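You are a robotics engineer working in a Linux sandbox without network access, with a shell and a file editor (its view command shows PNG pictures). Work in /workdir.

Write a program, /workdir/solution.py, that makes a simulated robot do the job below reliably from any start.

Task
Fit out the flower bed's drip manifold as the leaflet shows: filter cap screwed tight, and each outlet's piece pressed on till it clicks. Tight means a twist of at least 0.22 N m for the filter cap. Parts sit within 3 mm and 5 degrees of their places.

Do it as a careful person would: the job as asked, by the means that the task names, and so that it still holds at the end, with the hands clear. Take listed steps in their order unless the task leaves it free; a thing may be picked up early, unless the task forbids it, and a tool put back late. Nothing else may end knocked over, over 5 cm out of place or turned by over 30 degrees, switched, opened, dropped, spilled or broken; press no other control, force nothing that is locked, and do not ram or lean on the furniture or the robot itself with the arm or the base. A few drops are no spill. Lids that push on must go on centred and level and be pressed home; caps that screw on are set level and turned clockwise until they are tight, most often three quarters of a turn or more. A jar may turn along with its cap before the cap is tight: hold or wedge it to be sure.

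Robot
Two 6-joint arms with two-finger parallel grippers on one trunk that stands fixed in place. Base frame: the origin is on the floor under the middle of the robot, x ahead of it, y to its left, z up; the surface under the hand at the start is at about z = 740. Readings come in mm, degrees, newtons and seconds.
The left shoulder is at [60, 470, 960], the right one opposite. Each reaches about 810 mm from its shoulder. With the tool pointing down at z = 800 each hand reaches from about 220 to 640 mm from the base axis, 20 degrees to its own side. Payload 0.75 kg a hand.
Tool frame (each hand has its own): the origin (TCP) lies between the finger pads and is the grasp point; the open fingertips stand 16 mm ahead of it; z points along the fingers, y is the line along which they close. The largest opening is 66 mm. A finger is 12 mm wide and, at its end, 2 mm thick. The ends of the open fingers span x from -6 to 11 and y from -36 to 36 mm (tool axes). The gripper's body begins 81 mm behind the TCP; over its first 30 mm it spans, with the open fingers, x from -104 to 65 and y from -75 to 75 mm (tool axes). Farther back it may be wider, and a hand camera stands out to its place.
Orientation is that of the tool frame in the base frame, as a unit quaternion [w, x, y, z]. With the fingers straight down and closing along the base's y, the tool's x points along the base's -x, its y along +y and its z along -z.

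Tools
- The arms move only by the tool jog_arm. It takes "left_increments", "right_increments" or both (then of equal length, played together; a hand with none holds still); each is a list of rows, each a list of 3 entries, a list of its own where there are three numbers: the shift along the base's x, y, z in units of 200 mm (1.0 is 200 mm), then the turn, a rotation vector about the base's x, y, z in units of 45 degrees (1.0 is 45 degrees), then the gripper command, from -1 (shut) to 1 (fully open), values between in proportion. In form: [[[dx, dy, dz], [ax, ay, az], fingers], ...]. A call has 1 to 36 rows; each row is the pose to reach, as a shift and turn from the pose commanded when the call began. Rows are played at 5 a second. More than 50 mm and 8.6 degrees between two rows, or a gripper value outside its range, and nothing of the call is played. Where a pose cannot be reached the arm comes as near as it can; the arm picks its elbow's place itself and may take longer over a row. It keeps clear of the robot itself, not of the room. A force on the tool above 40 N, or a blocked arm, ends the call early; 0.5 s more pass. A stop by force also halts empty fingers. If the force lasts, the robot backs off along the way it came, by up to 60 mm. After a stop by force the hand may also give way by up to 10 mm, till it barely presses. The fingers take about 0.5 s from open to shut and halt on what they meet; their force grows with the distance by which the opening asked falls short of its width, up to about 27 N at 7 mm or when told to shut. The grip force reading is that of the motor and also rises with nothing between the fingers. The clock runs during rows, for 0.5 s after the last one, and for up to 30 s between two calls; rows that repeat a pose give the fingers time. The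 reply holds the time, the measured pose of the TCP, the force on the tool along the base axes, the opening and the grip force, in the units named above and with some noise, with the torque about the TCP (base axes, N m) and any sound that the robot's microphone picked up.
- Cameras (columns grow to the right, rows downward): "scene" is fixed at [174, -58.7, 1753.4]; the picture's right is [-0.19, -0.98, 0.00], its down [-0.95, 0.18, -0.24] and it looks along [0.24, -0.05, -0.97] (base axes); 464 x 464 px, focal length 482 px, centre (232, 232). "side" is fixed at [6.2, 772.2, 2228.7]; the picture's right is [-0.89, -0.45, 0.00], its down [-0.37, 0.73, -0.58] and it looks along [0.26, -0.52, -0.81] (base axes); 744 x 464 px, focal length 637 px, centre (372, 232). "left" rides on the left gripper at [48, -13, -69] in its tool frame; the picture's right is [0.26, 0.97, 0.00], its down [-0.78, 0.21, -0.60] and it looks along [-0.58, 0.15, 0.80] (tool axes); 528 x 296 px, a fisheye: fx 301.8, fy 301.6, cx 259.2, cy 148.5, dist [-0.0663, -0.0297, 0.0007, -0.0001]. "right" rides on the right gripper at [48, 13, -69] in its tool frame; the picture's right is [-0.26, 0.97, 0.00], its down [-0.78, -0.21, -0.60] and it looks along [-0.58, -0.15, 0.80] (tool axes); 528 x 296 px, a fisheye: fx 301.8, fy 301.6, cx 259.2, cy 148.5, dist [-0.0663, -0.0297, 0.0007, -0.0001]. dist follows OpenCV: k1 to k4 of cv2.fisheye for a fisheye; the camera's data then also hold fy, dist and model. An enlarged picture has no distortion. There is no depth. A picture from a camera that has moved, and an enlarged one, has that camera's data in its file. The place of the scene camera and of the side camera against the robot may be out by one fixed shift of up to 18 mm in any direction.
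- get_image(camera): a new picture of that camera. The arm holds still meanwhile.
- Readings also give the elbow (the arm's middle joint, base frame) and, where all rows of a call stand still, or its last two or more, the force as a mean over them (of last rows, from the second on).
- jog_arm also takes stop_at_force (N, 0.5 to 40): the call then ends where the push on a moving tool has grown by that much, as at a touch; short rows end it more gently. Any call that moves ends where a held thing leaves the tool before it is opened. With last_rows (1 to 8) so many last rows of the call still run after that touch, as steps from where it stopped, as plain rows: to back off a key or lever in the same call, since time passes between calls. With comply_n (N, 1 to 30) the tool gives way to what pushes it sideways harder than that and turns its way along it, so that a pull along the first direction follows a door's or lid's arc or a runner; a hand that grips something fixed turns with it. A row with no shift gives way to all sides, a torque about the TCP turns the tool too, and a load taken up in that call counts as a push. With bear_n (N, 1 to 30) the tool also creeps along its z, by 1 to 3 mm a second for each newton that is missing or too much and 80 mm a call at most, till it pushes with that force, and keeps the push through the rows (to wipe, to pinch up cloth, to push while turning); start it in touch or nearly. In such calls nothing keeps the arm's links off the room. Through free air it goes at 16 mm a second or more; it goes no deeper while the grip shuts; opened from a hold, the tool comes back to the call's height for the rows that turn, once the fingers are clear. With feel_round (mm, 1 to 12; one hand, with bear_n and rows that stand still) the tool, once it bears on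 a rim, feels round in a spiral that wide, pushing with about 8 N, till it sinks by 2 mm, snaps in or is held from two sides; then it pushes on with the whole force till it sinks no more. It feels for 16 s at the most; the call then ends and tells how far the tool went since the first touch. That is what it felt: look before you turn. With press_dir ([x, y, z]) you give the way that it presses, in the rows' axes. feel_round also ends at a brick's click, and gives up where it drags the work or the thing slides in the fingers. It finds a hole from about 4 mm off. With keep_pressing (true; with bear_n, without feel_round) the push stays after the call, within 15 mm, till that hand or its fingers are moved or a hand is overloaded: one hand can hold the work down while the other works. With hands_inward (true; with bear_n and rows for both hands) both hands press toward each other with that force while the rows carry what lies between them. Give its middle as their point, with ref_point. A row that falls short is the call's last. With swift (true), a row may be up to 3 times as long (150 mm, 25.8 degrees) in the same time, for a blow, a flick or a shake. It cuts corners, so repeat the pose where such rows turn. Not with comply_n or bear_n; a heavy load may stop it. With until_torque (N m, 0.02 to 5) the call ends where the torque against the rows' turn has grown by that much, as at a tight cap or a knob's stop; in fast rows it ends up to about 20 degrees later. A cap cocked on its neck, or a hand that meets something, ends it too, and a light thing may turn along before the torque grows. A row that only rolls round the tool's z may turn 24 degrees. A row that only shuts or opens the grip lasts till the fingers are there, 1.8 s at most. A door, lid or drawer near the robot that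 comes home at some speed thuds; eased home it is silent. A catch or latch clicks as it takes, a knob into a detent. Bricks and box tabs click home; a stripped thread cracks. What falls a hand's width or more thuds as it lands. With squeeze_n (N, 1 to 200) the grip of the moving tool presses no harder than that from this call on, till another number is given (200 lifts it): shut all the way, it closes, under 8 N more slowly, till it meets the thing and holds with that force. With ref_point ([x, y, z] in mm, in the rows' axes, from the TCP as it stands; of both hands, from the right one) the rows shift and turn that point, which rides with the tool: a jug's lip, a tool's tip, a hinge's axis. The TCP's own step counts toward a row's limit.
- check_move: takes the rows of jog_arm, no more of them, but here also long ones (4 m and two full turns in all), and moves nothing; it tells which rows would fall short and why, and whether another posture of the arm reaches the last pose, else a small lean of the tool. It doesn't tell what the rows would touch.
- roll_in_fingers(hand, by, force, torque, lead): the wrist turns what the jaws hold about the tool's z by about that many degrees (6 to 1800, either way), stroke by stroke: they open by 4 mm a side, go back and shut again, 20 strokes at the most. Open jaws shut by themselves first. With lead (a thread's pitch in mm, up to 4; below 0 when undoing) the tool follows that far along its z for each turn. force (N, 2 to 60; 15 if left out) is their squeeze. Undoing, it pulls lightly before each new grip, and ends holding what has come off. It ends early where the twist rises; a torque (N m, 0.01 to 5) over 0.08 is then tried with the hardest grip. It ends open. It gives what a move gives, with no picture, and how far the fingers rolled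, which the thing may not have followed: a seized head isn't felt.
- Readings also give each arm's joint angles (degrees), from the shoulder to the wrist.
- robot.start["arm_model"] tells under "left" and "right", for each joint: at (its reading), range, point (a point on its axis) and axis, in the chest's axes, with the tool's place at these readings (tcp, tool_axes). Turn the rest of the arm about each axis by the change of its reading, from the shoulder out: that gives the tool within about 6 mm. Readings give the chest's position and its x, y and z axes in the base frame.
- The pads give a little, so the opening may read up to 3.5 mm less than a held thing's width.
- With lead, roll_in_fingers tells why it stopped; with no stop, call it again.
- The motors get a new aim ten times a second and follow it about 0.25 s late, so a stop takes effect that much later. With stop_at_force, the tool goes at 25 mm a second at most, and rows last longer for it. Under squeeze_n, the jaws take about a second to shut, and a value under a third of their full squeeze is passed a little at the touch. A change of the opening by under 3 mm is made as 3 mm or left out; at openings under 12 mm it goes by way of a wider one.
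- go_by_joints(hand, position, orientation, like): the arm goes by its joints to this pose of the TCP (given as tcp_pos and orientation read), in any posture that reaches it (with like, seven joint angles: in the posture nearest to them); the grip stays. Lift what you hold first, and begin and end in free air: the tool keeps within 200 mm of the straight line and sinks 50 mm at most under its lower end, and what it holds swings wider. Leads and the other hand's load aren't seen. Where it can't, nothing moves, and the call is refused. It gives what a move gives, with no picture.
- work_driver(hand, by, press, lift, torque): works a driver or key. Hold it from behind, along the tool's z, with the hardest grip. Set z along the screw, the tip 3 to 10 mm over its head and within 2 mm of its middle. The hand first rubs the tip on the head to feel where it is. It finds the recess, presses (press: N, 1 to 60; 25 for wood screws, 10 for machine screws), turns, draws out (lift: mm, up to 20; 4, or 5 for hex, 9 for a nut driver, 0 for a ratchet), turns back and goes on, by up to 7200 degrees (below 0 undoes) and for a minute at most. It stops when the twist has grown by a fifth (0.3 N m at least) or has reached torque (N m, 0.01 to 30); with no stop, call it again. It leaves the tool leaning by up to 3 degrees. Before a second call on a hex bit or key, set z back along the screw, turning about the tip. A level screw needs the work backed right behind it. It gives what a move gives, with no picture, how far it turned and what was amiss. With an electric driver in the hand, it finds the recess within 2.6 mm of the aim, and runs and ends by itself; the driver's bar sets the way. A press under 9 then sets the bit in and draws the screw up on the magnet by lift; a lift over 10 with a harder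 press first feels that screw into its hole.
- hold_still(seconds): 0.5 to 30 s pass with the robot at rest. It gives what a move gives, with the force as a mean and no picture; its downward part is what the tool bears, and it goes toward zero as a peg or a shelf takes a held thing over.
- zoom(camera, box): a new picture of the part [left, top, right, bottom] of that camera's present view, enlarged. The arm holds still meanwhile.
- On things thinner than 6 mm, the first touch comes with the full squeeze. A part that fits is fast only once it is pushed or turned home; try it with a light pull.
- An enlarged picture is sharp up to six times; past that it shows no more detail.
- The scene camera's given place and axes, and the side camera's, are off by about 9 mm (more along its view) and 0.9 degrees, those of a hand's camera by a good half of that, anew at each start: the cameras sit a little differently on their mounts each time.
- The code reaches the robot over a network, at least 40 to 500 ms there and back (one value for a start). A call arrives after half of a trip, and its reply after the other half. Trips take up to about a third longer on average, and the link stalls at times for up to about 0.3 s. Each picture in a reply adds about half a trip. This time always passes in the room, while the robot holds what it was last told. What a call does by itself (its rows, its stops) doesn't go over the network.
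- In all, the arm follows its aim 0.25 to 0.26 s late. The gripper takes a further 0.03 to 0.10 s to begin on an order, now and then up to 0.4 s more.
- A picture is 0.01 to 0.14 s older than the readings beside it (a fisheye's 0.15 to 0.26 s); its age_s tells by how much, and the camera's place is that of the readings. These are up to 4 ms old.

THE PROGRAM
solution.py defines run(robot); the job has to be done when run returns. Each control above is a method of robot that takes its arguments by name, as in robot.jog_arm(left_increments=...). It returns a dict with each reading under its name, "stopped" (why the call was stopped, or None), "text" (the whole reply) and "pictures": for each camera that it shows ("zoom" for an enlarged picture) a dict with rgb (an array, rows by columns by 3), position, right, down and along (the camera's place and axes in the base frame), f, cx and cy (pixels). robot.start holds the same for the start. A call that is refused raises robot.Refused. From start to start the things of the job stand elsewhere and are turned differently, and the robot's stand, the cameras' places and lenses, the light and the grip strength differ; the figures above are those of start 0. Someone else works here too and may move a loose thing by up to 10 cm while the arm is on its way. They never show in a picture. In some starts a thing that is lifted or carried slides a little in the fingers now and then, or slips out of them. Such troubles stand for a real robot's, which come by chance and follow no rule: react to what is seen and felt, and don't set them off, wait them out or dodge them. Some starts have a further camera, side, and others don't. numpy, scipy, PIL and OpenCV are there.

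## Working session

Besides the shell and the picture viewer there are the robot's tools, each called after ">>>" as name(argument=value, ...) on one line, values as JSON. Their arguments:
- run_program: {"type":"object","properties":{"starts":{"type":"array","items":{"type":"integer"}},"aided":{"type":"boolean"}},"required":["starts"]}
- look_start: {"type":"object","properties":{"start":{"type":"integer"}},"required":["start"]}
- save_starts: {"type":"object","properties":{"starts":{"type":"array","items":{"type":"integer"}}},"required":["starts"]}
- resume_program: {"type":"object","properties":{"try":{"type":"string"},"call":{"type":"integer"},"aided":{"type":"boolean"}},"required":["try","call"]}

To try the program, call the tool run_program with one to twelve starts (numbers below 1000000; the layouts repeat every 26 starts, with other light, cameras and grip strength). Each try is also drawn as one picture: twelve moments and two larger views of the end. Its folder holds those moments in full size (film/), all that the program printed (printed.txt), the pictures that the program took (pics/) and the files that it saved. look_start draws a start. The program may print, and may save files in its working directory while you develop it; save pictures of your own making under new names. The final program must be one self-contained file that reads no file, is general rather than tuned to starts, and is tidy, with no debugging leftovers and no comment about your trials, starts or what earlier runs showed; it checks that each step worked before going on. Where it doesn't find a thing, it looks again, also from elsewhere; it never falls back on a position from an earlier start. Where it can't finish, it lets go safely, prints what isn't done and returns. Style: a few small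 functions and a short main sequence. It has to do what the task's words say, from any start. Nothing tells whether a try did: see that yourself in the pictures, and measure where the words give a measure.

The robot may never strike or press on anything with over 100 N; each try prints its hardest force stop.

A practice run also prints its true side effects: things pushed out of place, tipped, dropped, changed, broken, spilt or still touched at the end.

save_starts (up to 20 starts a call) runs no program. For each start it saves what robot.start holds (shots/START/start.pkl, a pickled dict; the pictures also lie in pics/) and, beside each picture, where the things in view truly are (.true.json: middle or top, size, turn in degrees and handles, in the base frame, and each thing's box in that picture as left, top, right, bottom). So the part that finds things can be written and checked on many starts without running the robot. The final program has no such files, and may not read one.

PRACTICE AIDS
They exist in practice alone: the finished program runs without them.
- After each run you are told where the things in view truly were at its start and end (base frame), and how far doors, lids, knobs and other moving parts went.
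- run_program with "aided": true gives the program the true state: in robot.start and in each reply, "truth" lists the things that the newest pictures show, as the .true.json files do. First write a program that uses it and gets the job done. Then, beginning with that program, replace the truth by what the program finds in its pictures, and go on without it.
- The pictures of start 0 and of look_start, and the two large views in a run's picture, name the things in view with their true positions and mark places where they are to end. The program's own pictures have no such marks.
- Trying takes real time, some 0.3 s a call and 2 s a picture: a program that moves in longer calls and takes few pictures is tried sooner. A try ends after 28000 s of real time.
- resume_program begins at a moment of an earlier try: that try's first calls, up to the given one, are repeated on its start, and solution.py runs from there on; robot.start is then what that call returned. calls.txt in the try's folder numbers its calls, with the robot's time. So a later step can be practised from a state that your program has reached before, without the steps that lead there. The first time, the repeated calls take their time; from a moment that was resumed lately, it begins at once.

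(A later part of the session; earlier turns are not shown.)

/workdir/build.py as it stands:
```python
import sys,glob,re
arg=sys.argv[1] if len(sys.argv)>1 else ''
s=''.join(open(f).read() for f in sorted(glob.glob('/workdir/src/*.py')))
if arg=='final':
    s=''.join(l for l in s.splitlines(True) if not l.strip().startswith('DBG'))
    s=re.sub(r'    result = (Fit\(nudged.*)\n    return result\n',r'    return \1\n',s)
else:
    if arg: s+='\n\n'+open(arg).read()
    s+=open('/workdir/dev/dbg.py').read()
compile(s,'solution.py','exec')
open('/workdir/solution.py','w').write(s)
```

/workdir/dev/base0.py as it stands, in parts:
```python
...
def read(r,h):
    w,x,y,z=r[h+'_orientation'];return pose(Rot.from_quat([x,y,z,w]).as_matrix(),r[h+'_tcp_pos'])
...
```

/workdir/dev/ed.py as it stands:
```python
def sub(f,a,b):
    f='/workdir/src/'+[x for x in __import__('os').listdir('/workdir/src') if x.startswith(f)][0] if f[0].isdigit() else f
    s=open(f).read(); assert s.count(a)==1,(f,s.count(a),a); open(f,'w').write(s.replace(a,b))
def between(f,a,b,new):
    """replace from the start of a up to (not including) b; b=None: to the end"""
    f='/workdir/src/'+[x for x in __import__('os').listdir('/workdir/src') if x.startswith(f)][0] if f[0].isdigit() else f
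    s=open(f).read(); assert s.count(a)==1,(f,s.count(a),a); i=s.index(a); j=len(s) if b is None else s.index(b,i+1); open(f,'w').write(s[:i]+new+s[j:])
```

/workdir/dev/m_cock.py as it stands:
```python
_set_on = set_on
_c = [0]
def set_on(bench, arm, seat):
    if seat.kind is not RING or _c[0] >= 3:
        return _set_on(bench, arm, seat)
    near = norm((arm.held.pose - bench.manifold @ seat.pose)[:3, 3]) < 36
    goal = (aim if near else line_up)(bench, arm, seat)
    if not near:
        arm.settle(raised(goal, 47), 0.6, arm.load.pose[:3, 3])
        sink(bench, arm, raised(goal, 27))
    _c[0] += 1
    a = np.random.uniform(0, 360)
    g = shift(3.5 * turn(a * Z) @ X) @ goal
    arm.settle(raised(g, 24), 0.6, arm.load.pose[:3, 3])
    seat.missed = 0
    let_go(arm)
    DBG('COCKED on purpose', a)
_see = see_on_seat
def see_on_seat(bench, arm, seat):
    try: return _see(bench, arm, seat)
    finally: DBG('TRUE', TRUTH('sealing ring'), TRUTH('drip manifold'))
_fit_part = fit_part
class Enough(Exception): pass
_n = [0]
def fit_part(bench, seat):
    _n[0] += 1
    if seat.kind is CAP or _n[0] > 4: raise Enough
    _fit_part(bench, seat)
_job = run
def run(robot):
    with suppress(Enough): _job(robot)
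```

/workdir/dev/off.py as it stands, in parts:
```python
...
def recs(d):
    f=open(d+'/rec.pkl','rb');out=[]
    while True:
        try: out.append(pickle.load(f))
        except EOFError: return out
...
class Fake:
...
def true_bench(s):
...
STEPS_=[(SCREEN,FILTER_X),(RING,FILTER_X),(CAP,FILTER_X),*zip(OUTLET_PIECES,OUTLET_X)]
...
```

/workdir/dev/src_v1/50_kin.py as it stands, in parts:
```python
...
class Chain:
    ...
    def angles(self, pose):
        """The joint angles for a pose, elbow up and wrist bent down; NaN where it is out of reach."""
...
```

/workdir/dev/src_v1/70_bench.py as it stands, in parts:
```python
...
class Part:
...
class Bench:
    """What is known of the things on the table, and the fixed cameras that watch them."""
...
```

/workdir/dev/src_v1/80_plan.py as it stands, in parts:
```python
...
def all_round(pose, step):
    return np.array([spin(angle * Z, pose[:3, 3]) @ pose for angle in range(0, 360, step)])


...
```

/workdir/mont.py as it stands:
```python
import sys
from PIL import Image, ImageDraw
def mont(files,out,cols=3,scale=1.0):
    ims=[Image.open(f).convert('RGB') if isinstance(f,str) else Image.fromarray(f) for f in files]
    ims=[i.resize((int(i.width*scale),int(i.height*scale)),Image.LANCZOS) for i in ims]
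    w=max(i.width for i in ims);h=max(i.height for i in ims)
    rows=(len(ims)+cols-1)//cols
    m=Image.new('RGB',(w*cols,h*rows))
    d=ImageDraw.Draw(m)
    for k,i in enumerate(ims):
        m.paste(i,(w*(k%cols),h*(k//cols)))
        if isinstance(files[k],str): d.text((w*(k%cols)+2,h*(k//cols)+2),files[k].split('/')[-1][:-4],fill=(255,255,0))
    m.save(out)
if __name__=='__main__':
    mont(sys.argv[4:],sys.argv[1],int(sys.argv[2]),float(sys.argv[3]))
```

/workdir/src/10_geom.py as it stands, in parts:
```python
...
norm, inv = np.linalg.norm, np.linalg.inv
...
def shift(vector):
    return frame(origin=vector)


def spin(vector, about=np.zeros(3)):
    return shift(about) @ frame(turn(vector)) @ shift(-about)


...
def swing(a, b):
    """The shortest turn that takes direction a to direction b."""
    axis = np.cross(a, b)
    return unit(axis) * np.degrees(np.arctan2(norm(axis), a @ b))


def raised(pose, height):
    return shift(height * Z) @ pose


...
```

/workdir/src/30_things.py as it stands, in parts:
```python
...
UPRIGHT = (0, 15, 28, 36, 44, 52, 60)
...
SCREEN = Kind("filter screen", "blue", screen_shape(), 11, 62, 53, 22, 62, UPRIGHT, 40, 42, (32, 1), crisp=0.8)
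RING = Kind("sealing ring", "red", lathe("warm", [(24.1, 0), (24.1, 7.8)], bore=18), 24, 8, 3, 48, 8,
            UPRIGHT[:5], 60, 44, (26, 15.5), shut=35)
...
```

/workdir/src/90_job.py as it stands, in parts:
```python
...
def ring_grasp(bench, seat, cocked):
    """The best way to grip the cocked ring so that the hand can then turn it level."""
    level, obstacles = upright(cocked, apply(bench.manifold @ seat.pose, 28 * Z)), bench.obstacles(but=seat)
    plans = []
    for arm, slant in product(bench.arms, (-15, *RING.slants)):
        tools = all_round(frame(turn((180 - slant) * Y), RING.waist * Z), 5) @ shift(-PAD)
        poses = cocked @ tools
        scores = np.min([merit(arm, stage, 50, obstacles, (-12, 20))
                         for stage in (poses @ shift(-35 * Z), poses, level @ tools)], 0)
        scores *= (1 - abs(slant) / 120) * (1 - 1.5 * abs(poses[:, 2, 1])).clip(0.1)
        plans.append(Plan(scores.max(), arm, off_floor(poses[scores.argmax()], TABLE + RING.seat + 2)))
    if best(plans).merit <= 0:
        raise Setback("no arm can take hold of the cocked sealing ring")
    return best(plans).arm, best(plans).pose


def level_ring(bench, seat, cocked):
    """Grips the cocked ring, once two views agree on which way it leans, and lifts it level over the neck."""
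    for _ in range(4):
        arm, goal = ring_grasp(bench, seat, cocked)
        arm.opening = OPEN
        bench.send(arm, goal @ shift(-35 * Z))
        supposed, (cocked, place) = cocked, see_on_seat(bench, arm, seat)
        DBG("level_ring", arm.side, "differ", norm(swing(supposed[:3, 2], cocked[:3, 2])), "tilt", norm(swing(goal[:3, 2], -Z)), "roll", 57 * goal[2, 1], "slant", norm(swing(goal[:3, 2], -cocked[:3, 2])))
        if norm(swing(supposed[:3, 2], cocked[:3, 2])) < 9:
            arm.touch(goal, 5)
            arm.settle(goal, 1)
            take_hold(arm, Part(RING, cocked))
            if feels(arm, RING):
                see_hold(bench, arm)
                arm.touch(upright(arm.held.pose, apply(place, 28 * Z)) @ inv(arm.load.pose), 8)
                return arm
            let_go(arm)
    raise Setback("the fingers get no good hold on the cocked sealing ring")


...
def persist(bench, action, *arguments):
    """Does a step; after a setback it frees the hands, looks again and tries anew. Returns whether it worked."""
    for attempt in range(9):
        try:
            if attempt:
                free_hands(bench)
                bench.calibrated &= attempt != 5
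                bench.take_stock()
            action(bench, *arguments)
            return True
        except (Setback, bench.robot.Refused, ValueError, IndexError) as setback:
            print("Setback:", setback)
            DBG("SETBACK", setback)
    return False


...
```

```bash
cd /workdir; for s in 32; do echo == $s; sed -n '/PLAN sealing/,$p' runs/035_start$s/log.txt | grep -v -E " mv | gap |s seat |recognise|furniture|SETBACK" | cut -c1-130 | sed 's/sealing ring//'; done;  for s in 36 27 45 30 41; do echo == $s; sed -n '/PLAN sealing/,$p' runs/035_start$s/log.txt | grep -E "on seat|level_ring| rim |SETB" | cut -c1-110 | sed 's/sealing ring//'; done
```

```text
== 32
#83 234s PLAN  left 0.40 True
#85 244s pick  0.87 [-1.2  1.1  2.2  0.   0.   0. ]
#91 259s gripped 35.00 2.30 [ 0.93 -1.02  0.01] 12.00
#93 262s hold  0.83 190.37 [-0.1 -0.2 -0.2 -1.2 -1.9  1.6] width 35.00 2.10
#95 269s hold  0.82 190.28 [-0.  -0.1  0.1  0.2  0.   2.1] width 35.00 2.20
#99 280s PLAN  right 0.54 False
#104 301s pick  0.69 [-0.2 -1.  -1.1 -0.   0.  -0. ]
#109 316s gripped 33.40 3.10 [0.26 1.77 2.39] 30.10
#111 318s hold  0.85 197.69 [-1.4 -0.1  0.4 -2.4 -0.8 -2.2] width 33.40 3.50
#115 330s hold  0.84 195.17 [ 0.1 -0.  -0.2 -0.9  0.1 -2. ] width 33.40 2.40
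#120 342s lower  [-0.53 -0.08 -1.5 ] w 46.70
#125 353s COCKED on purpose 21.44
#125 353s poise right 0.45 36.00
#128 356s on seat  0.86 161.73 [ -0.1  -0.3  14.3  19.1  -8.7 -40.1]
#128 356s TRUE [([583.0, -56.0, 818.0], 21, -117.0)] [([498.0, 13.0, 781.0], 0, 141.0)]
#131 361s on seat  0.88 154.69 [ -0.2  -0.6  14.   15.1 -14.   -4.3]
#131 361s TRUE [([583.0, -56.0, 818.0], 21, -117.0)] [([498.0, 13.0, 781.0], 0, 141.0)]
#131 361s level_ring right differ 0.06 tilt 23.93 roll 3.22 slant 44.04
#136 375s hold  0.79 100.17 [-0.6  0.1 -1.   0.1  0.1 -0.1] width 45.60 33.20
#139 380s hold  0.66 88.50 [ 0.2  0.1 -0.2 -0.1  0.3  0. ] width 45.60 32.30
#146 394s COCKED on purpose 293.00
#146 394s poise right 0.45 36.00
#149 397s on seat  0.84 142.76 [  -1.3    0.    14.3   26.6  -29.3 -114. ]
#149 397s TRUE [([584.0, -59.0, 818.0], 33, -122.0)] [([498.0, 13.0, 781.0], 0, 141.0)]
#152 403s on seat  0.84 147.40 [  -1.6   -0.2   14.    26.5  -29.5 -114. ]
#152 403s TRUE [([584.0, -59.0, 818.0], 33, -122.0)] [([498.0, 13.0, 781.0], 0, 141.0)]
#152 403s level_ring right differ 0.13 tilt 26.13 roll 19.57 slant 43.96
#156 415s hold  0.79 84.82 [ 0.1 -0.  -0.4 -0.3  0.3  0.3] width 46.00 33.10
#159 421s hold  0.76 127.38 [-0.   0.1  0.  -0.   0.1 -0. ] width 46.00 32.80
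#163 432s TEXT right ['stopped in row 18 (right hand): the force on the tool passed its limit at 40 N (the readings are from after
#164 433s regain right False
#168 446s TEXT right ['stopped in row 15 (right hand): the force on the tool passed its limit at 40 N (the readings are from after
#169 447s regain right False
#172 451s TEXT right ['stopped in row 4 (right hand): the force on the tool passed its limit at 40 N (the readings are from after 
#173 452s regain right False
#176 456s TEXT right ['stopped in row 4 (right hand): the force on the tool passed its limit at 40 N (the readings are from after 
#177 458s regain right False
#191 474s poise right 0.22 28.00
#195 496s on seat  0.73 100.27 [  1.2   1.   15.4  14.5  36.6 117.6]
#195 496s TRUE [([578.0, -57.0, 818.0], 33, -110.0)] [([498.0, 12.0, 781.0], 0, 140.0)]
#199 508s on seat  0.84 161.41 [  0.4   0.4  14.5  23.2  40.7 151.7]
#199 508s TRUE [([578.0, -57.0, 818.0], 33, -110.0)] [([498.0, 12.0, 781.0], 0, 140.0)]
#199 508s level_ring right differ 5.65 tilt 68.48 roll 1.42 slant 35.86
#203 520s hold  0.67 70.03 [-1.1 -0.1 -0.5 -0.1  0.3  0.1] width 46.70 32.60
#206 526s hold  0.77 131.37 [-0.2  0.1  0.2  0.1 -0.2 -0. ] width 46.70 32.90
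#209 535s lower  [ 0.51 -0.53  2.54] w 46.70
#210 537s lower  [0.09 0.78 0.14] w 46.70
#211 537s hold  0.82 122.37 [ 0.1 -0.1  0.2 -0.4 -6.8  0.5] width 46.70 33.70
#211 537s rim -5.53 6.84
#214 544s poise right 0.45 28.00
#217 548s on seat  0.79 120.77 [-0.7 -0.7  0.5  1.5 -0.1  0. ]
#217 548s TRUE [([582.0, -56.0, 804.0], 0, -114.0)] [([498.0, 12.0, 781.0], 0, 140.0)]
#217 548s real 413.57 cpu 48.54
== 36
#91 253s SETBACK the  is not where it was
#132 337s on seat  0.77 117.32 [ 0.3  1.9 12.3 29.2  0.7 36.3]
#135 347s on seat  0.89 148.90 [ 0.4  0.9 13.1 27.6 -2.5 35.7]
#135 347s level_ring left differ 3.53 tilt 43.44 roll -6.03 slant 16.25
#154 390s on seat  0.79 123.53 [-0.5  0.7  0.3 -1.6  0.  -0. ]
== 27
#107 251s on seat  0.84 195.84 [-0.1  0.2 12.9 15.6 17.4 41.5]
#110 256s on seat  0.81 136.50 [-1.3 -0.7 13.2 24.4 28.9 79.2]
#110 256s level_ring left differ 15.68 tilt 7.88 roll 0.80 slant 27.35
#113 264s on seat  0.88 178.62 [  0.3  -0.1  12.9  25.4   3.7 113.2]
#113 264s level_ring left differ 17.49 tilt 7.06 roll -2.22 slant 16.83
#116 272s on seat  0.85 143.68 [-0.8 -0.3 13.4 25.7 23.5 78.2]
#116 272s level_ring left differ 12.92 tilt 6.62 roll 0.31 slant 25.75
#119 280s on seat  0.89 179.73 [  0.2  -0.2  13.3  25.3   3.7 113.2]
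#119 280s level_ring left differ 12.94 tilt 4.23 roll -1.19 slant 18.10
#119 280s SETBACK the fingers get no good hold on the cocked 
#140 315s on seat  0.84 153.38 [-0.2  0.  12.7 21.2 11.4 77.6]
#143 323s on seat  0.89 179.67 [  0.3   0.1  12.7  25.3   3.6 113.2]
#143 323s level_ring left differ 1.04 tilt 7.23 roll 0.37 slant 14.34
#158 354s on seat  0.84 161.83 [  -0.7    1.    13.7   29.   -31.2 -114. ]
#162 366s on seat  0.75 151.63 [  -2.4    1.    14.    30.2  -31.4 -113.6]
#162 366s level_ring left differ 1.04 tilt 35.64 roll 1.23 slant 1.04
#177 400s on seat  0.89 180.26 [  0.6   2.3  13.9  14.6  47.2 151.8]
#180 406s on seat  0.87 156.47 [  1.2   1.6  13.6   1.   43.4 120.6]
#180 406s level_ring left differ 0.44 tilt 7.56 roll 0.87 slant 27.91
#192 431s rim -6.30 0.05
#198 442s on seat  0.79 160.51 [-1.1  0.1 -0.7 -0.9 -0.7  0. ]
== 45
#109 262s on seat  0.80 146.32 [  0.4   0.5  12.3  13.   34.4 154.7]
#112 272s on seat  0.85 159.83 [  0.1   0.3  12.1   2.7  33.4 120.9]
#112 272s level_ring left differ 1.33 tilt 41.26 roll -0.02 slant 13.83
#130 308s on seat  0.82 158.69 [  1.1  -0.8  12.8  27.2   3.2 -37. ]
#136 329s on seat  0.89 176.65 [-1.   0.3 13.1 27.1 -4.8 -1.5]
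#136 329s level_ring right differ 0.93 tilt 26.89 roll -0.23 slant 0.93
#159 377s on seat  0.87 178.15 [  -0.8    1.6   14.     7.9  -50.9 -152.8]
#162 384s on seat  0.85 157.62 [  -0.3    1.8   13.2    8.5  -51.  -152.6]
#162 384s level_ring right differ 0.47 tilt 0.99 roll 0.64 slant 36.17
#180 419s rim -7.14 0.30
#186 430s on seat  0.77 151.21 [-1.4 -1.1 -1.  -0.4 -1.  -0. ]
== 30
#135 351s on seat  0.83 163.82 [ 1.3 -1.6 13.6 33.5 11.7 38.7]
#139 363s on seat  0.70 142.58 [ 1.2 -1.1 14.2 32.8 11.4 38.7]
#139 363s level_ring left differ 0.79 tilt 34.81 roll -0.39 slant 0.79
#157 404s on seat  0.90 181.88 [  -1.8    0.7   13.4   22.2  -35.2 -115.3]
#160 411s on seat  0.79 159.22 [  -1.3    1.    14.5   22.6  -34.8 -115.4]
#160 411s level_ring left differ 0.43 tilt 34.66 roll 1.14 slant 0.43
#175 443s on seat  0.83 160.09 [ 0.6 -2.  13.6 35.8 -0.  36.5]
#179 457s on seat  0.71 142.99 [ 0.1 -1.7 14.3 32.7 10.6  2. ]
#179 457s level_ring left differ 0.83 tilt 35.15 roll 0.63 slant 0.83
#191 483s rim -6.36 0.33
#197 498s on seat  0.81 164.12 [-0.6 -0.3 -0.3  0.6  0.2 -0. ]
== 41
#112 281s on seat  0.83 154.68 [   0.6   -0.1   12.6    4.3  -39.  -156.3]
#118 305s on seat  0.82 134.76 [   0.5   -0.5   13.     4.4  -40.6 -155.9]
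#118 305s level_ring right differ 1.17 tilt 12.81 roll 0.70 slant 16.17
#135 338s on seat  0.87 177.58 [ -1.5  -0.5  14.2  30.8 -24.5 -76.8]
#138 345s on seat  0.68 137.08 [ -1.7  -0.2  14.4  31.4 -24.9 -76.8]
#138 345s level_ring right differ 0.68 tilt 36.34 roll 0.82 slant 0.68
#154 378s on seat  0.86 174.73 [ -0.5  -0.4  13.1  18.4 -18.1  -5.5]
#157 385s on seat  0.79 130.26 [  0.1   0.3  13.   28.3 -13.9 -40. ]
#157 385s level_ring right differ 5.06 tilt 10.81 roll -0.69 slant 20.06
#169 412s rim -5.62 0.63
#175 424s on seat  0.73 142.86 [-1.   0.1 -0.6  0.7  0.3  0. ]
```

```bash
cd /workdir && sed -n '/^#156 /,/^#181 /p' runs/035_start32/log.txt | cut -c1-170; cat dev/moves.py; python3 - <<'E'
exec(open('/workdir/dev/off.py').read())
np.set_printoptions(precision=1,suppress=True,linewidth=200)
b=Bench(Fake(32));ch=b.arms[1].chain
for name,call,x in recs('/workdir/runs/035_start32'):
    if name=='note' and 154<=call<=180: print(call,x[0],x[3][:3,3],ch.angles(x[3]),'F',np.array(x[4]),x[6],str(x[7])[:30])
E
```

```text
#156 415s hold sealing ring 0.79 84.82 [ 0.1 -0.  -0.4 -0.3  0.3  0.3] width 46.00 33.10
#156 415s gap -2.24
#157 421s    mv r 17 [572.2 -56.9 842.2] err [ 1.3 -0.4  5.5] miss [ 0.  0. -0. -0.  0.  0.] pull [ 1.  1. -1. -1.  1. -1.] bias [-0.05 -0.14  0.06  0.03 -0.05 -0.02] ban
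#158 421s seat 0.77 149.24 [-0.4  0.3 -0.1 -0.1  0.1 -0.2]
#159 421s hold sealing ring 0.76 127.38 [-0.   0.1  0.  -0.   0.1 -0. ] width 46.00 32.80
#159 421s gap -2.26
#160 425s    mv r 2 [568.8 -56.  837.9] err [ 0.3 -0.5 -0.2] miss [-0.02 -0.12  0.09  0.27 -0.12 -0.05] pull [ 1.  1.  1. -1. -1.  1.] bias [-0.05 -0.14  0.06  0.03 -0.05
#163 432s TEXT right ['stopped in row 18 (right hand): the force on the tool passed its limit at 40 N (the readings are from after the stop); the commanded pose is now th
#163 432s    mv r 7 [569.7 -56.5 872.2] err [-0.6 -0.1 -6.7] miss [ 0. -0. -0. -0.  0. -0.] pull [ 0. -1. -1.  1.  1. -1.] bias [-0.05 -0.17  0.09  0.1  -0.08 -0.03] band
#163 432s SETBACK the right arm stopped in row 18 (right hand): the force on the tool passed its limit at 40 N (the readings are from after the stop); the commanded pose 
#164 433s regain right False
#167 442s    mv r 7 [569.8 -56.1 910.6] err [-0.2  0.   2.7] miss [ 0. -0.  0. -0. -0.  0.] pull [ 0.  1. -1.  1.  1. -1.] bias [-0.05 -0.17  0.09  0.1  -0.08 -0.03] band
#168 446s TEXT right ['stopped in row 15 (right hand): the force on the tool passed its limit at 40 N (the readings are from after the stop); the commanded pose is now th
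#168 446s    mv r 38 [ 198.4 -646.8 1021. ] err [393.8 542.4 -90.8] miss [-0.5 -0.5  0.5  0.5  0.5 -0.5] pull [-1. -1.  1.  1.  1. -1.] bias [-0.05 -0.17  0.09  0.1  -0.0
#168 446s SETBACK the right arm stopped in row 15 (right hand): the force on the tool passed its limit at 40 N (the readings are from after the stop); the commanded pose 
#169 447s regain right False
#172 451s TEXT right ['stopped in row 4 (right hand): the force on the tool passed its limit at 40 N (the readings are from after the stop); the commanded pose is now the
#172 451s    mv r 37 [ 198.4 -646.8 1021. ] err [395.7 534.6 -93.5] miss [-0.5 -0.5  0.5  0.5  0.5 -0.5] pull [-1. -1.  1.  1.  1. -1.] bias [-0.05 -0.17  0.09  0.1  -0.0
#172 451s SETBACK the right arm stopped in row 4 (right hand): the force on the tool passed its limit at 40 N (the readings are from after the stop); the commanded pose i
#173 452s regain right False
#176 456s TEXT right ['stopped in row 4 (right hand): the force on the tool passed its limit at 40 N (the readings are from after the stop); the commanded pose is now the
#176 456s    mv r 36 [ 198.4 -646.8 1021. ] err [399.1 523.7 -95.1] miss [-0.5 -0.5  0.5  0.5  0.5 -0.5] pull [-1. -1.  1.  1.  1. -1.] bias [-0.05 -0.17  0.09  0.1  -0.0
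#176 456s SETBACK the right arm stopped in row 4 (right hand): the force on the tool passed its limit at 40 N (the readings are from after the stop); the commanded pose i
#177 458s regain right False
#181 474s    mv r 36 [ 198.4 -646.8 1021. ] err [ 0.7 -0.8  1.5] miss [ 0.18  0.1   0.22 -0.2   0.1   0.15] pull [-1. -1.  1.  1.  1. -1.] bias [-0.05 -0.17  0.09  0.1  -
exec(open('/workdir/dev/off.py').read())
d='/workdir/runs/'+sys.argv[1];last=None;thr=float(sys.argv[3]) if len(sys.argv)>3 else 1.5
a,b=(int(sys.argv[4]),int(sys.argv[5])) if len(sys.argv)>4 else (0,1e9)
for n,c,x in recs(d):
    if n=='truth' and a<=c<=b:
        for t in x:
            if sys.argv[2] in t['name'] and 'leaflet' not in t['name'] and (last is None or norm(np.subtract(t['centre'],last))>thr):
                last=t['centre'];print('#%d'%c,*map(int,last),'t%d y%d'%(t['tilt'],t['yaw']),end=' | ')
print()
154 right [579.7 -66.  829.9] [39.  55.2 48.8 -4.6 50.4 70.6] F [-10.2  -8.3  -3.4] 66.1 None
155 right [579.8 -65.5 830.5] [39.  55.2 48.7 -4.5 50.4 70.6] F [ 4.4  3.4 -0.1] 46.0 None
157 right [574.  -59.4 841.3] [ 49.2  64.4  34.1 -40.7  67.9  81.5] F [ 0.3 -1.   0.3] 46.0 None
160 right [569.5 -58.8 831.1] [ 49.7  64.9  35.3 -41.6  67.5  82.9] F [13.7 17.1 -2.4] 46.0 None
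161 right [569.5 -58.8 831.3] [ 49.7  64.7  35.6 -41.6  67.3  83. ] F [ 3.5  4.2 -2.7] 46.0 None
162 right [570.2 -58.8 835.6] [ 49.7  64.4  35.5 -41.7  67.5  83. ] F [-13.2 -16.1  -0.7] 54.0 None
163 right [569.7 -58.5 858.9] [ 49.7  62.8  34.  -40.6  69.8  80.3] F [ 4.3  5.1 -0.3] 54.0 stopped in row 18 (right hand)
164 right [570.1 -58.2 863.6] [ 49.7  62.6  33.7 -40.6  70.2  80. ] F [-17.1 -21.1  -1.8] 54.0 None
165 right [570.2 -58.1 864.1] [ 49.7  62.7  33.3 -40.5  70.4  80. ] F [-16.8 -20.   -1.8] 54.0 None
166 right [570.4 -57.9 864. ] [ 49.7  62.8  33.1 -40.5  70.4  79.9] F [4.4 6.  0.6] 63.1 None
167 right [570.6 -57.  906.9] [ 49.7  61.8  26.9 -39.   75.7  74.6] F [-15.7 -17.6  -4.6] 63.1 None
168 right [ 592.8 -105.2  924.1] [ 44.9  57.1  32.1 -37.2  76.   71.1] F [-21.8 -21.7  -3.5] 63.1 stopped in row 15 (right hand)
169 right [ 593.1 -104.8  921.6] [ 44.9  57.4  32.  -37.3  75.9  71.4] F [20.1 20.7  3.5] 63.1 None
170 right [ 593.  -104.9  921.5] [ 44.9  57.3  32.  -37.1  75.9  71.2] F [14.7 15.6  0.7] 63.1 None
171 right [ 592.8 -105.6  925.6] [ 44.9  57.1  31.8 -37.3  76.3  71. ] F [-11.5 -11.4  -4.5] 66.1 None
172 right [ 594.6 -113.1  921.3] [ 44.2  56.6  33.4 -37.1  75.9  70.6] F [-22.9 -24.2  -3.7] 66.1 stopped in row 4 (right hand):
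173 right [ 594.2 -112.7  921.6] [ 44.3  56.6  33.3 -37.1  76.   70.6] F [-2.1 -0.9 -2.6] 66.1 None
174 right [ 594.3 -112.7  921.8] [ 44.3  56.6  33.2 -37.1  76.   70.6] F [-0.9 -0.8 -2.1] 66.1 None
175 right [ 594.5 -112.6  922.1] [ 44.3  56.7  33.  -37.1  76.2  70.5] F [-0.6  0.  -1.8] 66.1 None
176 right [ 597.8 -124.   919.7] [ 43.3  56.   34.7 -36.9  76.   69.8] F [-23.3 -22.7  -3.9] 66.1 stopped in row 4 (right hand):
177 right [ 597.8 -123.6  920.2] [ 43.3  56.1  34.4 -36.9  76.2  69.7] F [-4.8 -5.2 -2. ] 66.1 None
178 right [ 597.6 -124.1  920.5] [ 43.3  55.9  34.7 -36.9  76.   69.8] F [-13.7 -12.8  -5.2] 66.1 None
179 right [ 597.8 -124.   921.2] [ 43.3  56.   34.4 -36.9  76.2  69.7] F [-11.4 -10.8  -4.1] 66.1 None
180 right [ 573.8 -483.  1011.6] [  6.9  24.3  68.5 -22.5  78.6  42.6] F [23.4  2.   4. ] 66.1 None
```

```bash
cd /workdir && cat > /tmp/e.py <<'E'
exec(open('/workdir/dev/ed.py').read())
sub('90','product(bench.arms, (-15, *RING.slants))','product(bench.arms, RING.slants)')
sub('90','''    for _ in range(4):
        arm, goal = ring_grasp''','''    for leeway in (9, 9, 12, 15):
        arm, goal = ring_grasp''')
sub('90','cocked[:3, 2])) < 9:','cocked[:3, 2])) < leeway:')
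sub('90','for attempt in range(9):','for attempt in range(12):')
E
python3 /tmp/e.py && cat > dev/t_regrip.py <<'E'
exec(open('/workdir/dev/off.py').read())
from multiprocessing import Pool
def one(s):
    b=true_bench(s);seats=[Part(k,shift((x,0,k.seat))) for k,x in STEPS_]
    b.loose=[p for p in b.loose if p.kind not in (SCREEN,RING)];b.fitted=seats[:2];out=[]
    for c in all_round(raised(b.manifold@seats[1].pose,14)@spin(35*X),30):
        try: a,p=ring_grasp(b,seats[1],c);out.append('%s%2d/%2d'%(a.side[0],norm(swing(p[:3,2],-Z)),abs(57*p[2,1])))
        except Setback: out.append('NONE  ')
    return s,' '.join(out)
with Pool(4) as p:
    for r in p.imap(one,range(26)): print(*r)
E
time python3 dev/t_regrip.py
```

```text
0 l62/ 0 r62/ 0 l13/ 8 l10/ 5 l 9/ 2 l 9/ 2 l10/ 5 l13/ 8 l49/ 8 l62/ 0 l49/ 2 l49/ 2
1 l34/ 0 l35/ 0 l 7/ 0 l 7/ 0 l 7/ 0 l 7/ 0 l19/ 0 l34/ 0 l34/ 0 l20/ 2 l20/ 5 l35/ 0
2 l35/ 0 l34/ 0 l34/ 0 l34/ 0 l34/ 0 l34/ 0 l34/ 0 l34/ 0 l 8/ 5 l 8/ 5 l35/ 0 l35/ 0
3 l21/11 l35/ 0 l34/ 0 l35/ 0 l19/ 0 l 6/ 0 l 7/ 0 l 6/ 0 l19/ 0 l35/ 0 l34/ 0 l20/ 2
4 l34/ 0 l34/ 0 l 7/ 0 l 1/ 0 l 3/ 2 l 5/ 5 l 1/ 0 l 1/ 0 l34/ 0 l34/ 0 l35/ 0 l35/ 0
5 l19/ 0 l34/ 0 l34/ 0 l19/ 0 l 7/ 0 l 6/ 0 l 7/ 0 l19/ 0 l34/ 0 l34/ 0 l19/ 0 l21/11
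6 NONE   NONE   r23/18 NONE   r62/ 8 r62/ 0 r62/ 5 r70/ 0 NONE   r23/18 NONE   NONE  
7 r19/ 0 r19/ 0 r34/ 0 r34/ 0 r34/ 0 r34/ 0 r20/ 2 r20/ 8 r35/ 0 r34/ 0 r34/ 0 r34/ 0
8 r19/ 0 r35/ 0 r34/ 0 r34/ 0 r34/ 0 r20/ 2 r20/ 5 r35/ 0 r35/ 0 r34/ 0 r35/ 0 r19/ 0
9 l50/ 0 l50/ 0 l 3/ 2 l 8/ 0 l 1/ 0 l 1/ 0 l 8/ 0 l 3/ 2 l34/ 0 l50/ 0 l35/ 0 l35/ 0
10 l62/ 0 l60/16 l62/ 0 l49/11 l14/13 l15/11 l13/ 8 NONE   l13/ 8 l15/11 l14/13 l62/ 2
11 l35/ 0 l34/ 0 l 7/ 0 l 1/ 0 l 5/ 5 l 8/ 8 l 1/ 0 l 7/ 0 l34/ 0 l34/ 0 l35/ 0 l35/ 0
12 r 8/ 8 r 1/ 0 r 1/ 0 r34/ 0 r34/ 0 r35/ 0 r35/ 0 r35/ 0 r35/ 0 r19/ 0 r 1/ 0 r 3/ 2
13 l20/ 2 l34/ 0 l34/ 0 l34/ 0 l19/ 0 l19/ 0 l19/ 0 l35/ 0 l34/ 0 l34/ 0 l35/ 0 l20/ 8
14 r20/ 2 r34/ 0 r34/ 0 r19/ 0 l35/ 0 l34/ 0 l35/ 0 r19/ 0 r35/ 0 r35/ 0 l35/ 0 l 7/ 0
15 r35/ 0 r34/ 0 r35/ 0 r 7/ 0 r 7/ 0 l50/ 0 l50/ 0 r19/ 0 r34/ 0 r35/ 0 r20/ 2 l 8/ 0
16 l35/ 0 l34/ 0 l 7/ 0 l 1/ 0 l 5/ 5 l 8/ 8 l 1/ 0 l 7/ 0 l35/ 0 l34/ 0 l35/ 0 l35/ 0
17 r 8/ 0 r13/ 8 r 9/ 2 r10/ 5 r11/11 r62/ 0 r50/ 0 r60/16 r50/ 0 r62/ 0 r 8/ 8 r10/ 5
18 l19/ 0 l19/ 0 l19/ 0 l19/ 0 l34/ 0 l34/ 0 l35/ 0 l20/ 5 l20/ 5 l34/ 0 l34/ 0 l34/ 0
19 r35/ 0 r34/ 0 r35/ 0 r 1/ 0 l 7/ 2 l50/ 0 l34/ 0 r 7/ 0 r35/ 0 r34/ 0 l34/ 0 l 8/ 0
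20 l 8/ 0 r35/ 0 r34/ 0 r34/ 0 r19/ 0 l35/ 0 l50/ 0 l34/ 0 r19/ 0 r35/ 0 r35/ 0 r20/ 2
21 r19/ 0 r19/ 0 r19/ 0 r35/ 0 r34/ 0 r34/ 0 r35/ 0 r20/ 5 r20/ 2 r34/ 0 r34/ 0 r35/ 0
22 r35/ 0 r34/ 0 r35/ 0 l 7/ 0 l35/ 0 l34/ 0 l35/ 0 r 7/ 0 r35/ 0 r35/ 0 l35/ 0 l 7/ 0
23 l35/ 0 l34/ 0 l35/ 0 l 6/ 0 l 7/ 0 l 7/ 0 l 6/ 0 l19/ 0 l34/ 0 l34/ 0 l20/ 2 l20/ 8
24 r35/ 0 r34/ 0 r34/ 0 l 7/ 0 l34/ 0 l34/ 0 l35/ 0 r 7/ 0 r35/ 0 r35/ 0 l35/ 0 l 7/ 0
25 l62/ 0 r78/ 5 l15/11 l15/11 NONE   NONE   l15/11 l15/11 l23/18 l62/ 0 l62/ 2 l62/ 8
real	1m22.342s
user	2m38.639s
sys	0m0.517s
```

```bash
cd /workdir && cat > /tmp/e.py <<'E'
exec(open('/workdir/dev/ed.py').read())
sub('90','product(bench.arms, RING.slants)','product(bench.arms, (*UPRIGHT, 68))')
E
python3 /tmp/e.py && sed -i 's/range(26)/(0,6,10,17,25)/' dev/t_regrip.py && python3 dev/t_regrip.py
```

```text
0 l62/ 0 r62/ 0 l18/ 5 l17/ 0 l26/ 5 l18/ 5 l17/ 0 l13/ 8 l49/ 8 l62/ 0 l49/ 2 l49/ 2
6 r33/ 5 r33/ 2 r28/11 NONE   r62/ 8 r62/ 0 r62/ 5 r70/ 0 r82/18 r30/13 r33/ 2 r33/ 2
10 l62/ 0 l60/16 l62/ 0 l49/11 l14/13 l25/ 2 l25/ 0 l27/ 8 l25/ 0 l25/ 2 l14/13 l62/ 2
17 r17/ 2 r21/11 r17/ 0 r17/ 2 r11/11 r62/ 0 r50/ 0 r60/16 r50/ 0 r62/ 0 r 8/ 8 r17/ 2
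25 l62/ 0 r78/ 5 l19/ 8 l25/ 2 l25/ 2 l26/ 5 l25/ 0 l19/ 8 l23/18 l62/ 0 l62/ 2 l62/ 8
```

```bash
cd /workdir && python3 build.py dev/m_cock.py && grep -n "UPRIGHT, 68" solution.py
```

```text
212:           UPRIGHT, 68, 36, (17, 8.5))
1527:    for arm, slant in product(bench.arms, (*UPRIGHT, 68)):
```

>>> run_program(starts=[58,51,62,43], aided=true)

```text
start 58: the program ran to its end; ended at 949 s after 332 calls; force stops 14, the hardest at 40 N; side effects: none; picture: runs/036_start58/film.png
truly, at the start (base frame, mm): drip manifold middle [498.0, 13.0, 781.0], turned 141.0 degrees; filter screen middle [387.0, 260.0, 771.0], turned 118.0 degrees; sealing ring middle [593.0, 218.0, 744.0], turned -44.0 degrees; filter cap middle [484.0, 264.0, 762.0], turned 52.0 degrees; dripper middle [507.0, -272.0, 751.0], turned 17.0 degrees; sprayer middle [586.0, -360.0, 750.0], turned -139.0 degrees; dripper middle [527.0, -353.0, 751.0], turned 176.0 degrees; bubbler middle [323.0, -355.0, 752.0], turned -36.0 degrees; dripper middle [574.0, -178.0, 751.0], turned 163.0 degrees; stopper middle [634.0, -189.0, 749.0], turned -164.0 degrees
truly, at the end (base frame, mm): drip manifold middle [498.0, 13.0, 781.0], turned 141.0 degrees; filter screen middle [582.0, -56.0, 811.0], turned 31.0 degrees; sealing ring middle [581.0, -56.0, 804.0], turned -115.0 degrees; filter cap middle [484.0, 264.0, 762.0], turned 52.0 degrees; dripper middle [507.0, -272.0, 751.0], turned 17.0 degrees; sprayer middle [586.0, -360.0, 750.0], turned -139.0 degrees; dripper middle [527.0, -353.0, 751.0], turned 176.0 degrees; bubbler middle [323.0, -355.0, 752.0], turned -36.0 degrees; dripper middle [574.0, -178.0, 751.0], turned 163.0 degrees; stopper middle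 [634.0, -189.0, 749.0], turned -164.0 degrees
one
Setback: the right arm stopped in row 5 (right hand): the force on the tool passed its limit at 40 N (the readings are from after the stop); the commanded pose is now the measured one
Setback: the right arm stopped in row 4 (right hand): the force on the tool passed its limit at 40 N (the readings are from after the stop); the commanded pose is now the measured one
Setback: the right arm stopped in row 5 (right hand): the force on the tool passed its limit at 40 N (the readings are from after the stop); the commanded pose is now the measured one
Setback: the right arm stopped in row 5 (right hand): the force on the tool passed its limit at 40 N (the readings are from after the stop); the commanded pose is now the measured one
Setback: the right arm stopped in row 4 (right hand): the force on the tool passed its limit at 40 N (the readings are from after the stop); the commanded pose is now the measured one
Setback: the right arm stopped in row 21 (right hand): the force on the tool passed its limit at 40 N (the readings are from after the stop); the commanded pose is now the measured one
Setback: the right arm stopped in row 4 (right hand): the force on the tool passed its limit at 40 N (the readings are from after the stop); the commanded pose is now the measured one
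Setback: the right arm stopped in row 5 (right hand): the force on the tool passed its limit at 40 N (the readings are from after the stop); the commanded pose is now the measured one
Setback: the right arm stopped in row 4 (right hand): the force on the tool passed its limit at 40 N (the readings are from after the stop); the commanded pose is now the measured one
Setback: the right arm stopped in row 6 (right hand): the force on the tool passed its limit at 40 N (the readings are from after the stop); the commanded pose is now the measured one
Setback: the right arm stopped in row 5 (right hand): the force on the tool passed its limit at 40 N (the readings are from after the stop); the commanded pose is now the measured one
Setback: the right arm stopped in row 8 (right hand): the force on the tool passed its limit at 40 N (the readings are from after the stop); the commanded pose is now the measured one
Setback: the right arm stopped in row 5 (right hand): the force on the tool passed its limit at 40 N (the readings are from after the stop); the commanded pose is now the measured one
Not done: sealing ring, filter cap, red dripper, sprayer, green dripper, bubbler, red dripper, stopper

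start 51: the program ran to its end; ended at 366 s after 166 calls; force stops 0; side effects: none; picture: runs/036_start51/film.png
truly, at the start (base frame, mm): drip manifold middle [542.0, -54.0, 781.0], turned -89.0 degrees; filter screen middle [423.0, 38.0, 771.0], turned 73.0 degrees; sealing ring middle [494.0, 190.0, 744.0], turned 67.0 degrees; filter cap middle [641.0, -37.0, 762.0], turned -87.0 degrees; dripper middle [672.0, -233.0, 751.0], turned 144.0 degrees; sprayer middle [499.0, -323.0, 750.0], turned -173.0 degrees; dripper middle [408.0, -68.0, 751.0], turned 81.0 degrees; bubbler middle [342.0, -460.0, 752.0], turned 118.0 degrees; dripper middle [379.0, -346.0, 751.0], turned 23.0 degrees; stopper middle [559.0, -266.0, 749.0], turned -144.0 degrees
truly, at the end (base frame, mm): drip manifold middle [542.0, -54.0, 781.0], turned -89.0 degrees; filter screen middle [540.0, 54.0, 811.0], turned 136.0 degrees; sealing ring middle [540.0, 53.0, 804.0], turned -16.0 degrees; filter cap middle [641.0, -37.0, 762.0], turned -87.0 degrees; dripper middle [672.0, -233.0, 751.0], turned 144.0 degrees; sprayer middle [499.0, -323.0, 750.0], turned -173.0 degrees; dripper middle [408.0, -68.0, 751.0], turned 81.0 degrees; bubbler middle [342.0, -460.0, 752.0], turned 118.0 degrees; dripper middle [379.0, -346.0, 751.0], turned 23.0 degrees; stopper middle [559.0, -266.0, 749.0], turned -144.0 degrees; manifold leaflet middle [813.0, -3.0, 873.0], turned -93.0 degrees
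Setback: the sealing ring is not where it was

start 62: the program ran to its end; ended at 399 s after 166 calls; force stops 0; side effects: none; picture: runs/036_start62/film.png
truly, at the start (base frame, mm): drip manifold middle [462.0, 49.0, 781.0], turned -158.0 degrees; filter screen middle [548.0, 359.0, 771.0], turned -28.0 degrees; sealing ring middle [616.0, 324.0, 744.0], turned 10.0 degrees; filter cap middle [465.0, 284.0, 762.0], turned -176.0 degrees; dripper middle [520.0, -299.0, 751.0], turned -18.0 degrees; sprayer middle [612.0, -159.0, 750.0], turned -30.0 degrees; dripper middle [398.0, -134.0, 751.0], turned -135.0 degrees; bubbler middle [548.0, -110.0, 752.0], turned 27.0 degrees; dripper middle [373.0, -326.0, 751.0], turned -110.0 degrees; stopper middle [498.0, -129.0, 749.0], turned 138.0 degrees
truly, at the end (base frame, mm): drip manifold middle [461.0, 49.0, 781.0], turned -158.0 degrees; filter screen middle [562.0, 88.0, 811.0], turned 47.0 degrees; sealing ring middle [561.0, 89.0, 804.0], turned 71.0 degrees; filter cap middle [465.0, 284.0, 762.0], turned -176.0 degrees; dripper middle [520.0, -299.0, 751.0], turned -18.0 degrees; sprayer middle [612.0, -159.0, 750.0], turned -30.0 degrees; dripper middle [398.0, -134.0, 751.0], turned -135.0 degrees; bubbler middle [548.0, -110.0, 752.0], turned 27.0 degrees; dripper middle [373.0, -326.0, 751.0], turned -110.0 degrees; stopper middle [498.0, -129.0, 749.0], turned 138.0 degrees; manifold leaflet middle [779.0, 219.0, 873.0], turned -92.0 degrees

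start 43: the program ran to its end; ended at 449 s after 184 calls; force stops 0; side effects: none; picture: runs/036_start43/film.png
truly, at the start (base frame, mm): drip manifold middle [510.0, 20.0, 781.0], turned 101.0 degrees; filter screen middle [381.0, 31.0, 771.0], turned 125.0 degrees; sealing ring middle [437.0, 307.0, 744.0], turned 169.0 degrees; filter cap middle [354.0, -92.0, 762.0], turned 34.0 degrees; dripper middle [284.0, -362.0, 751.0], turned -175.0 degrees; sprayer middle [587.0, -410.0, 750.0], turned 70.0 degrees; dripper middle [417.0, -393.0, 751.0], turned -56.0 degrees; bubbler middle [492.0, -236.0, 752.0], turned -65.0 degrees; dripper middle [603.0, -294.0, 751.0], turned -58.0 degrees; stopper middle [400.0, -263.0, 749.0], turned -71.0 degrees
truly, at the end (base frame, mm): drip manifold middle [509.0, 20.0, 781.0], turned 101.0 degrees; filter screen middle [530.0, -87.0, 811.0], turned 104.0 degrees; sealing ring middle [529.0, -86.0, 804.0], turned 64.0 degrees; filter cap middle [354.0, -92.0, 762.0], turned 34.0 degrees; dripper middle [284.0, -362.0, 751.0], turned -175.0 degrees; sprayer middle [587.0, -410.0, 750.0], turned 70.0 degrees; dripper middle [417.0, -393.0, 751.0], turned -56.0 degrees; bubbler middle [492.0, -236.0, 752.0], turned -65.0 degrees; dripper middle [603.0, -294.0, 751.0], turned -58.0 degrees; stopper middle [400.0, -263.0, 749.0], turned -71.0 degrees; manifold leaflet middle [753.0, -167.0, 873.0], turned -90.0 degrees
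```

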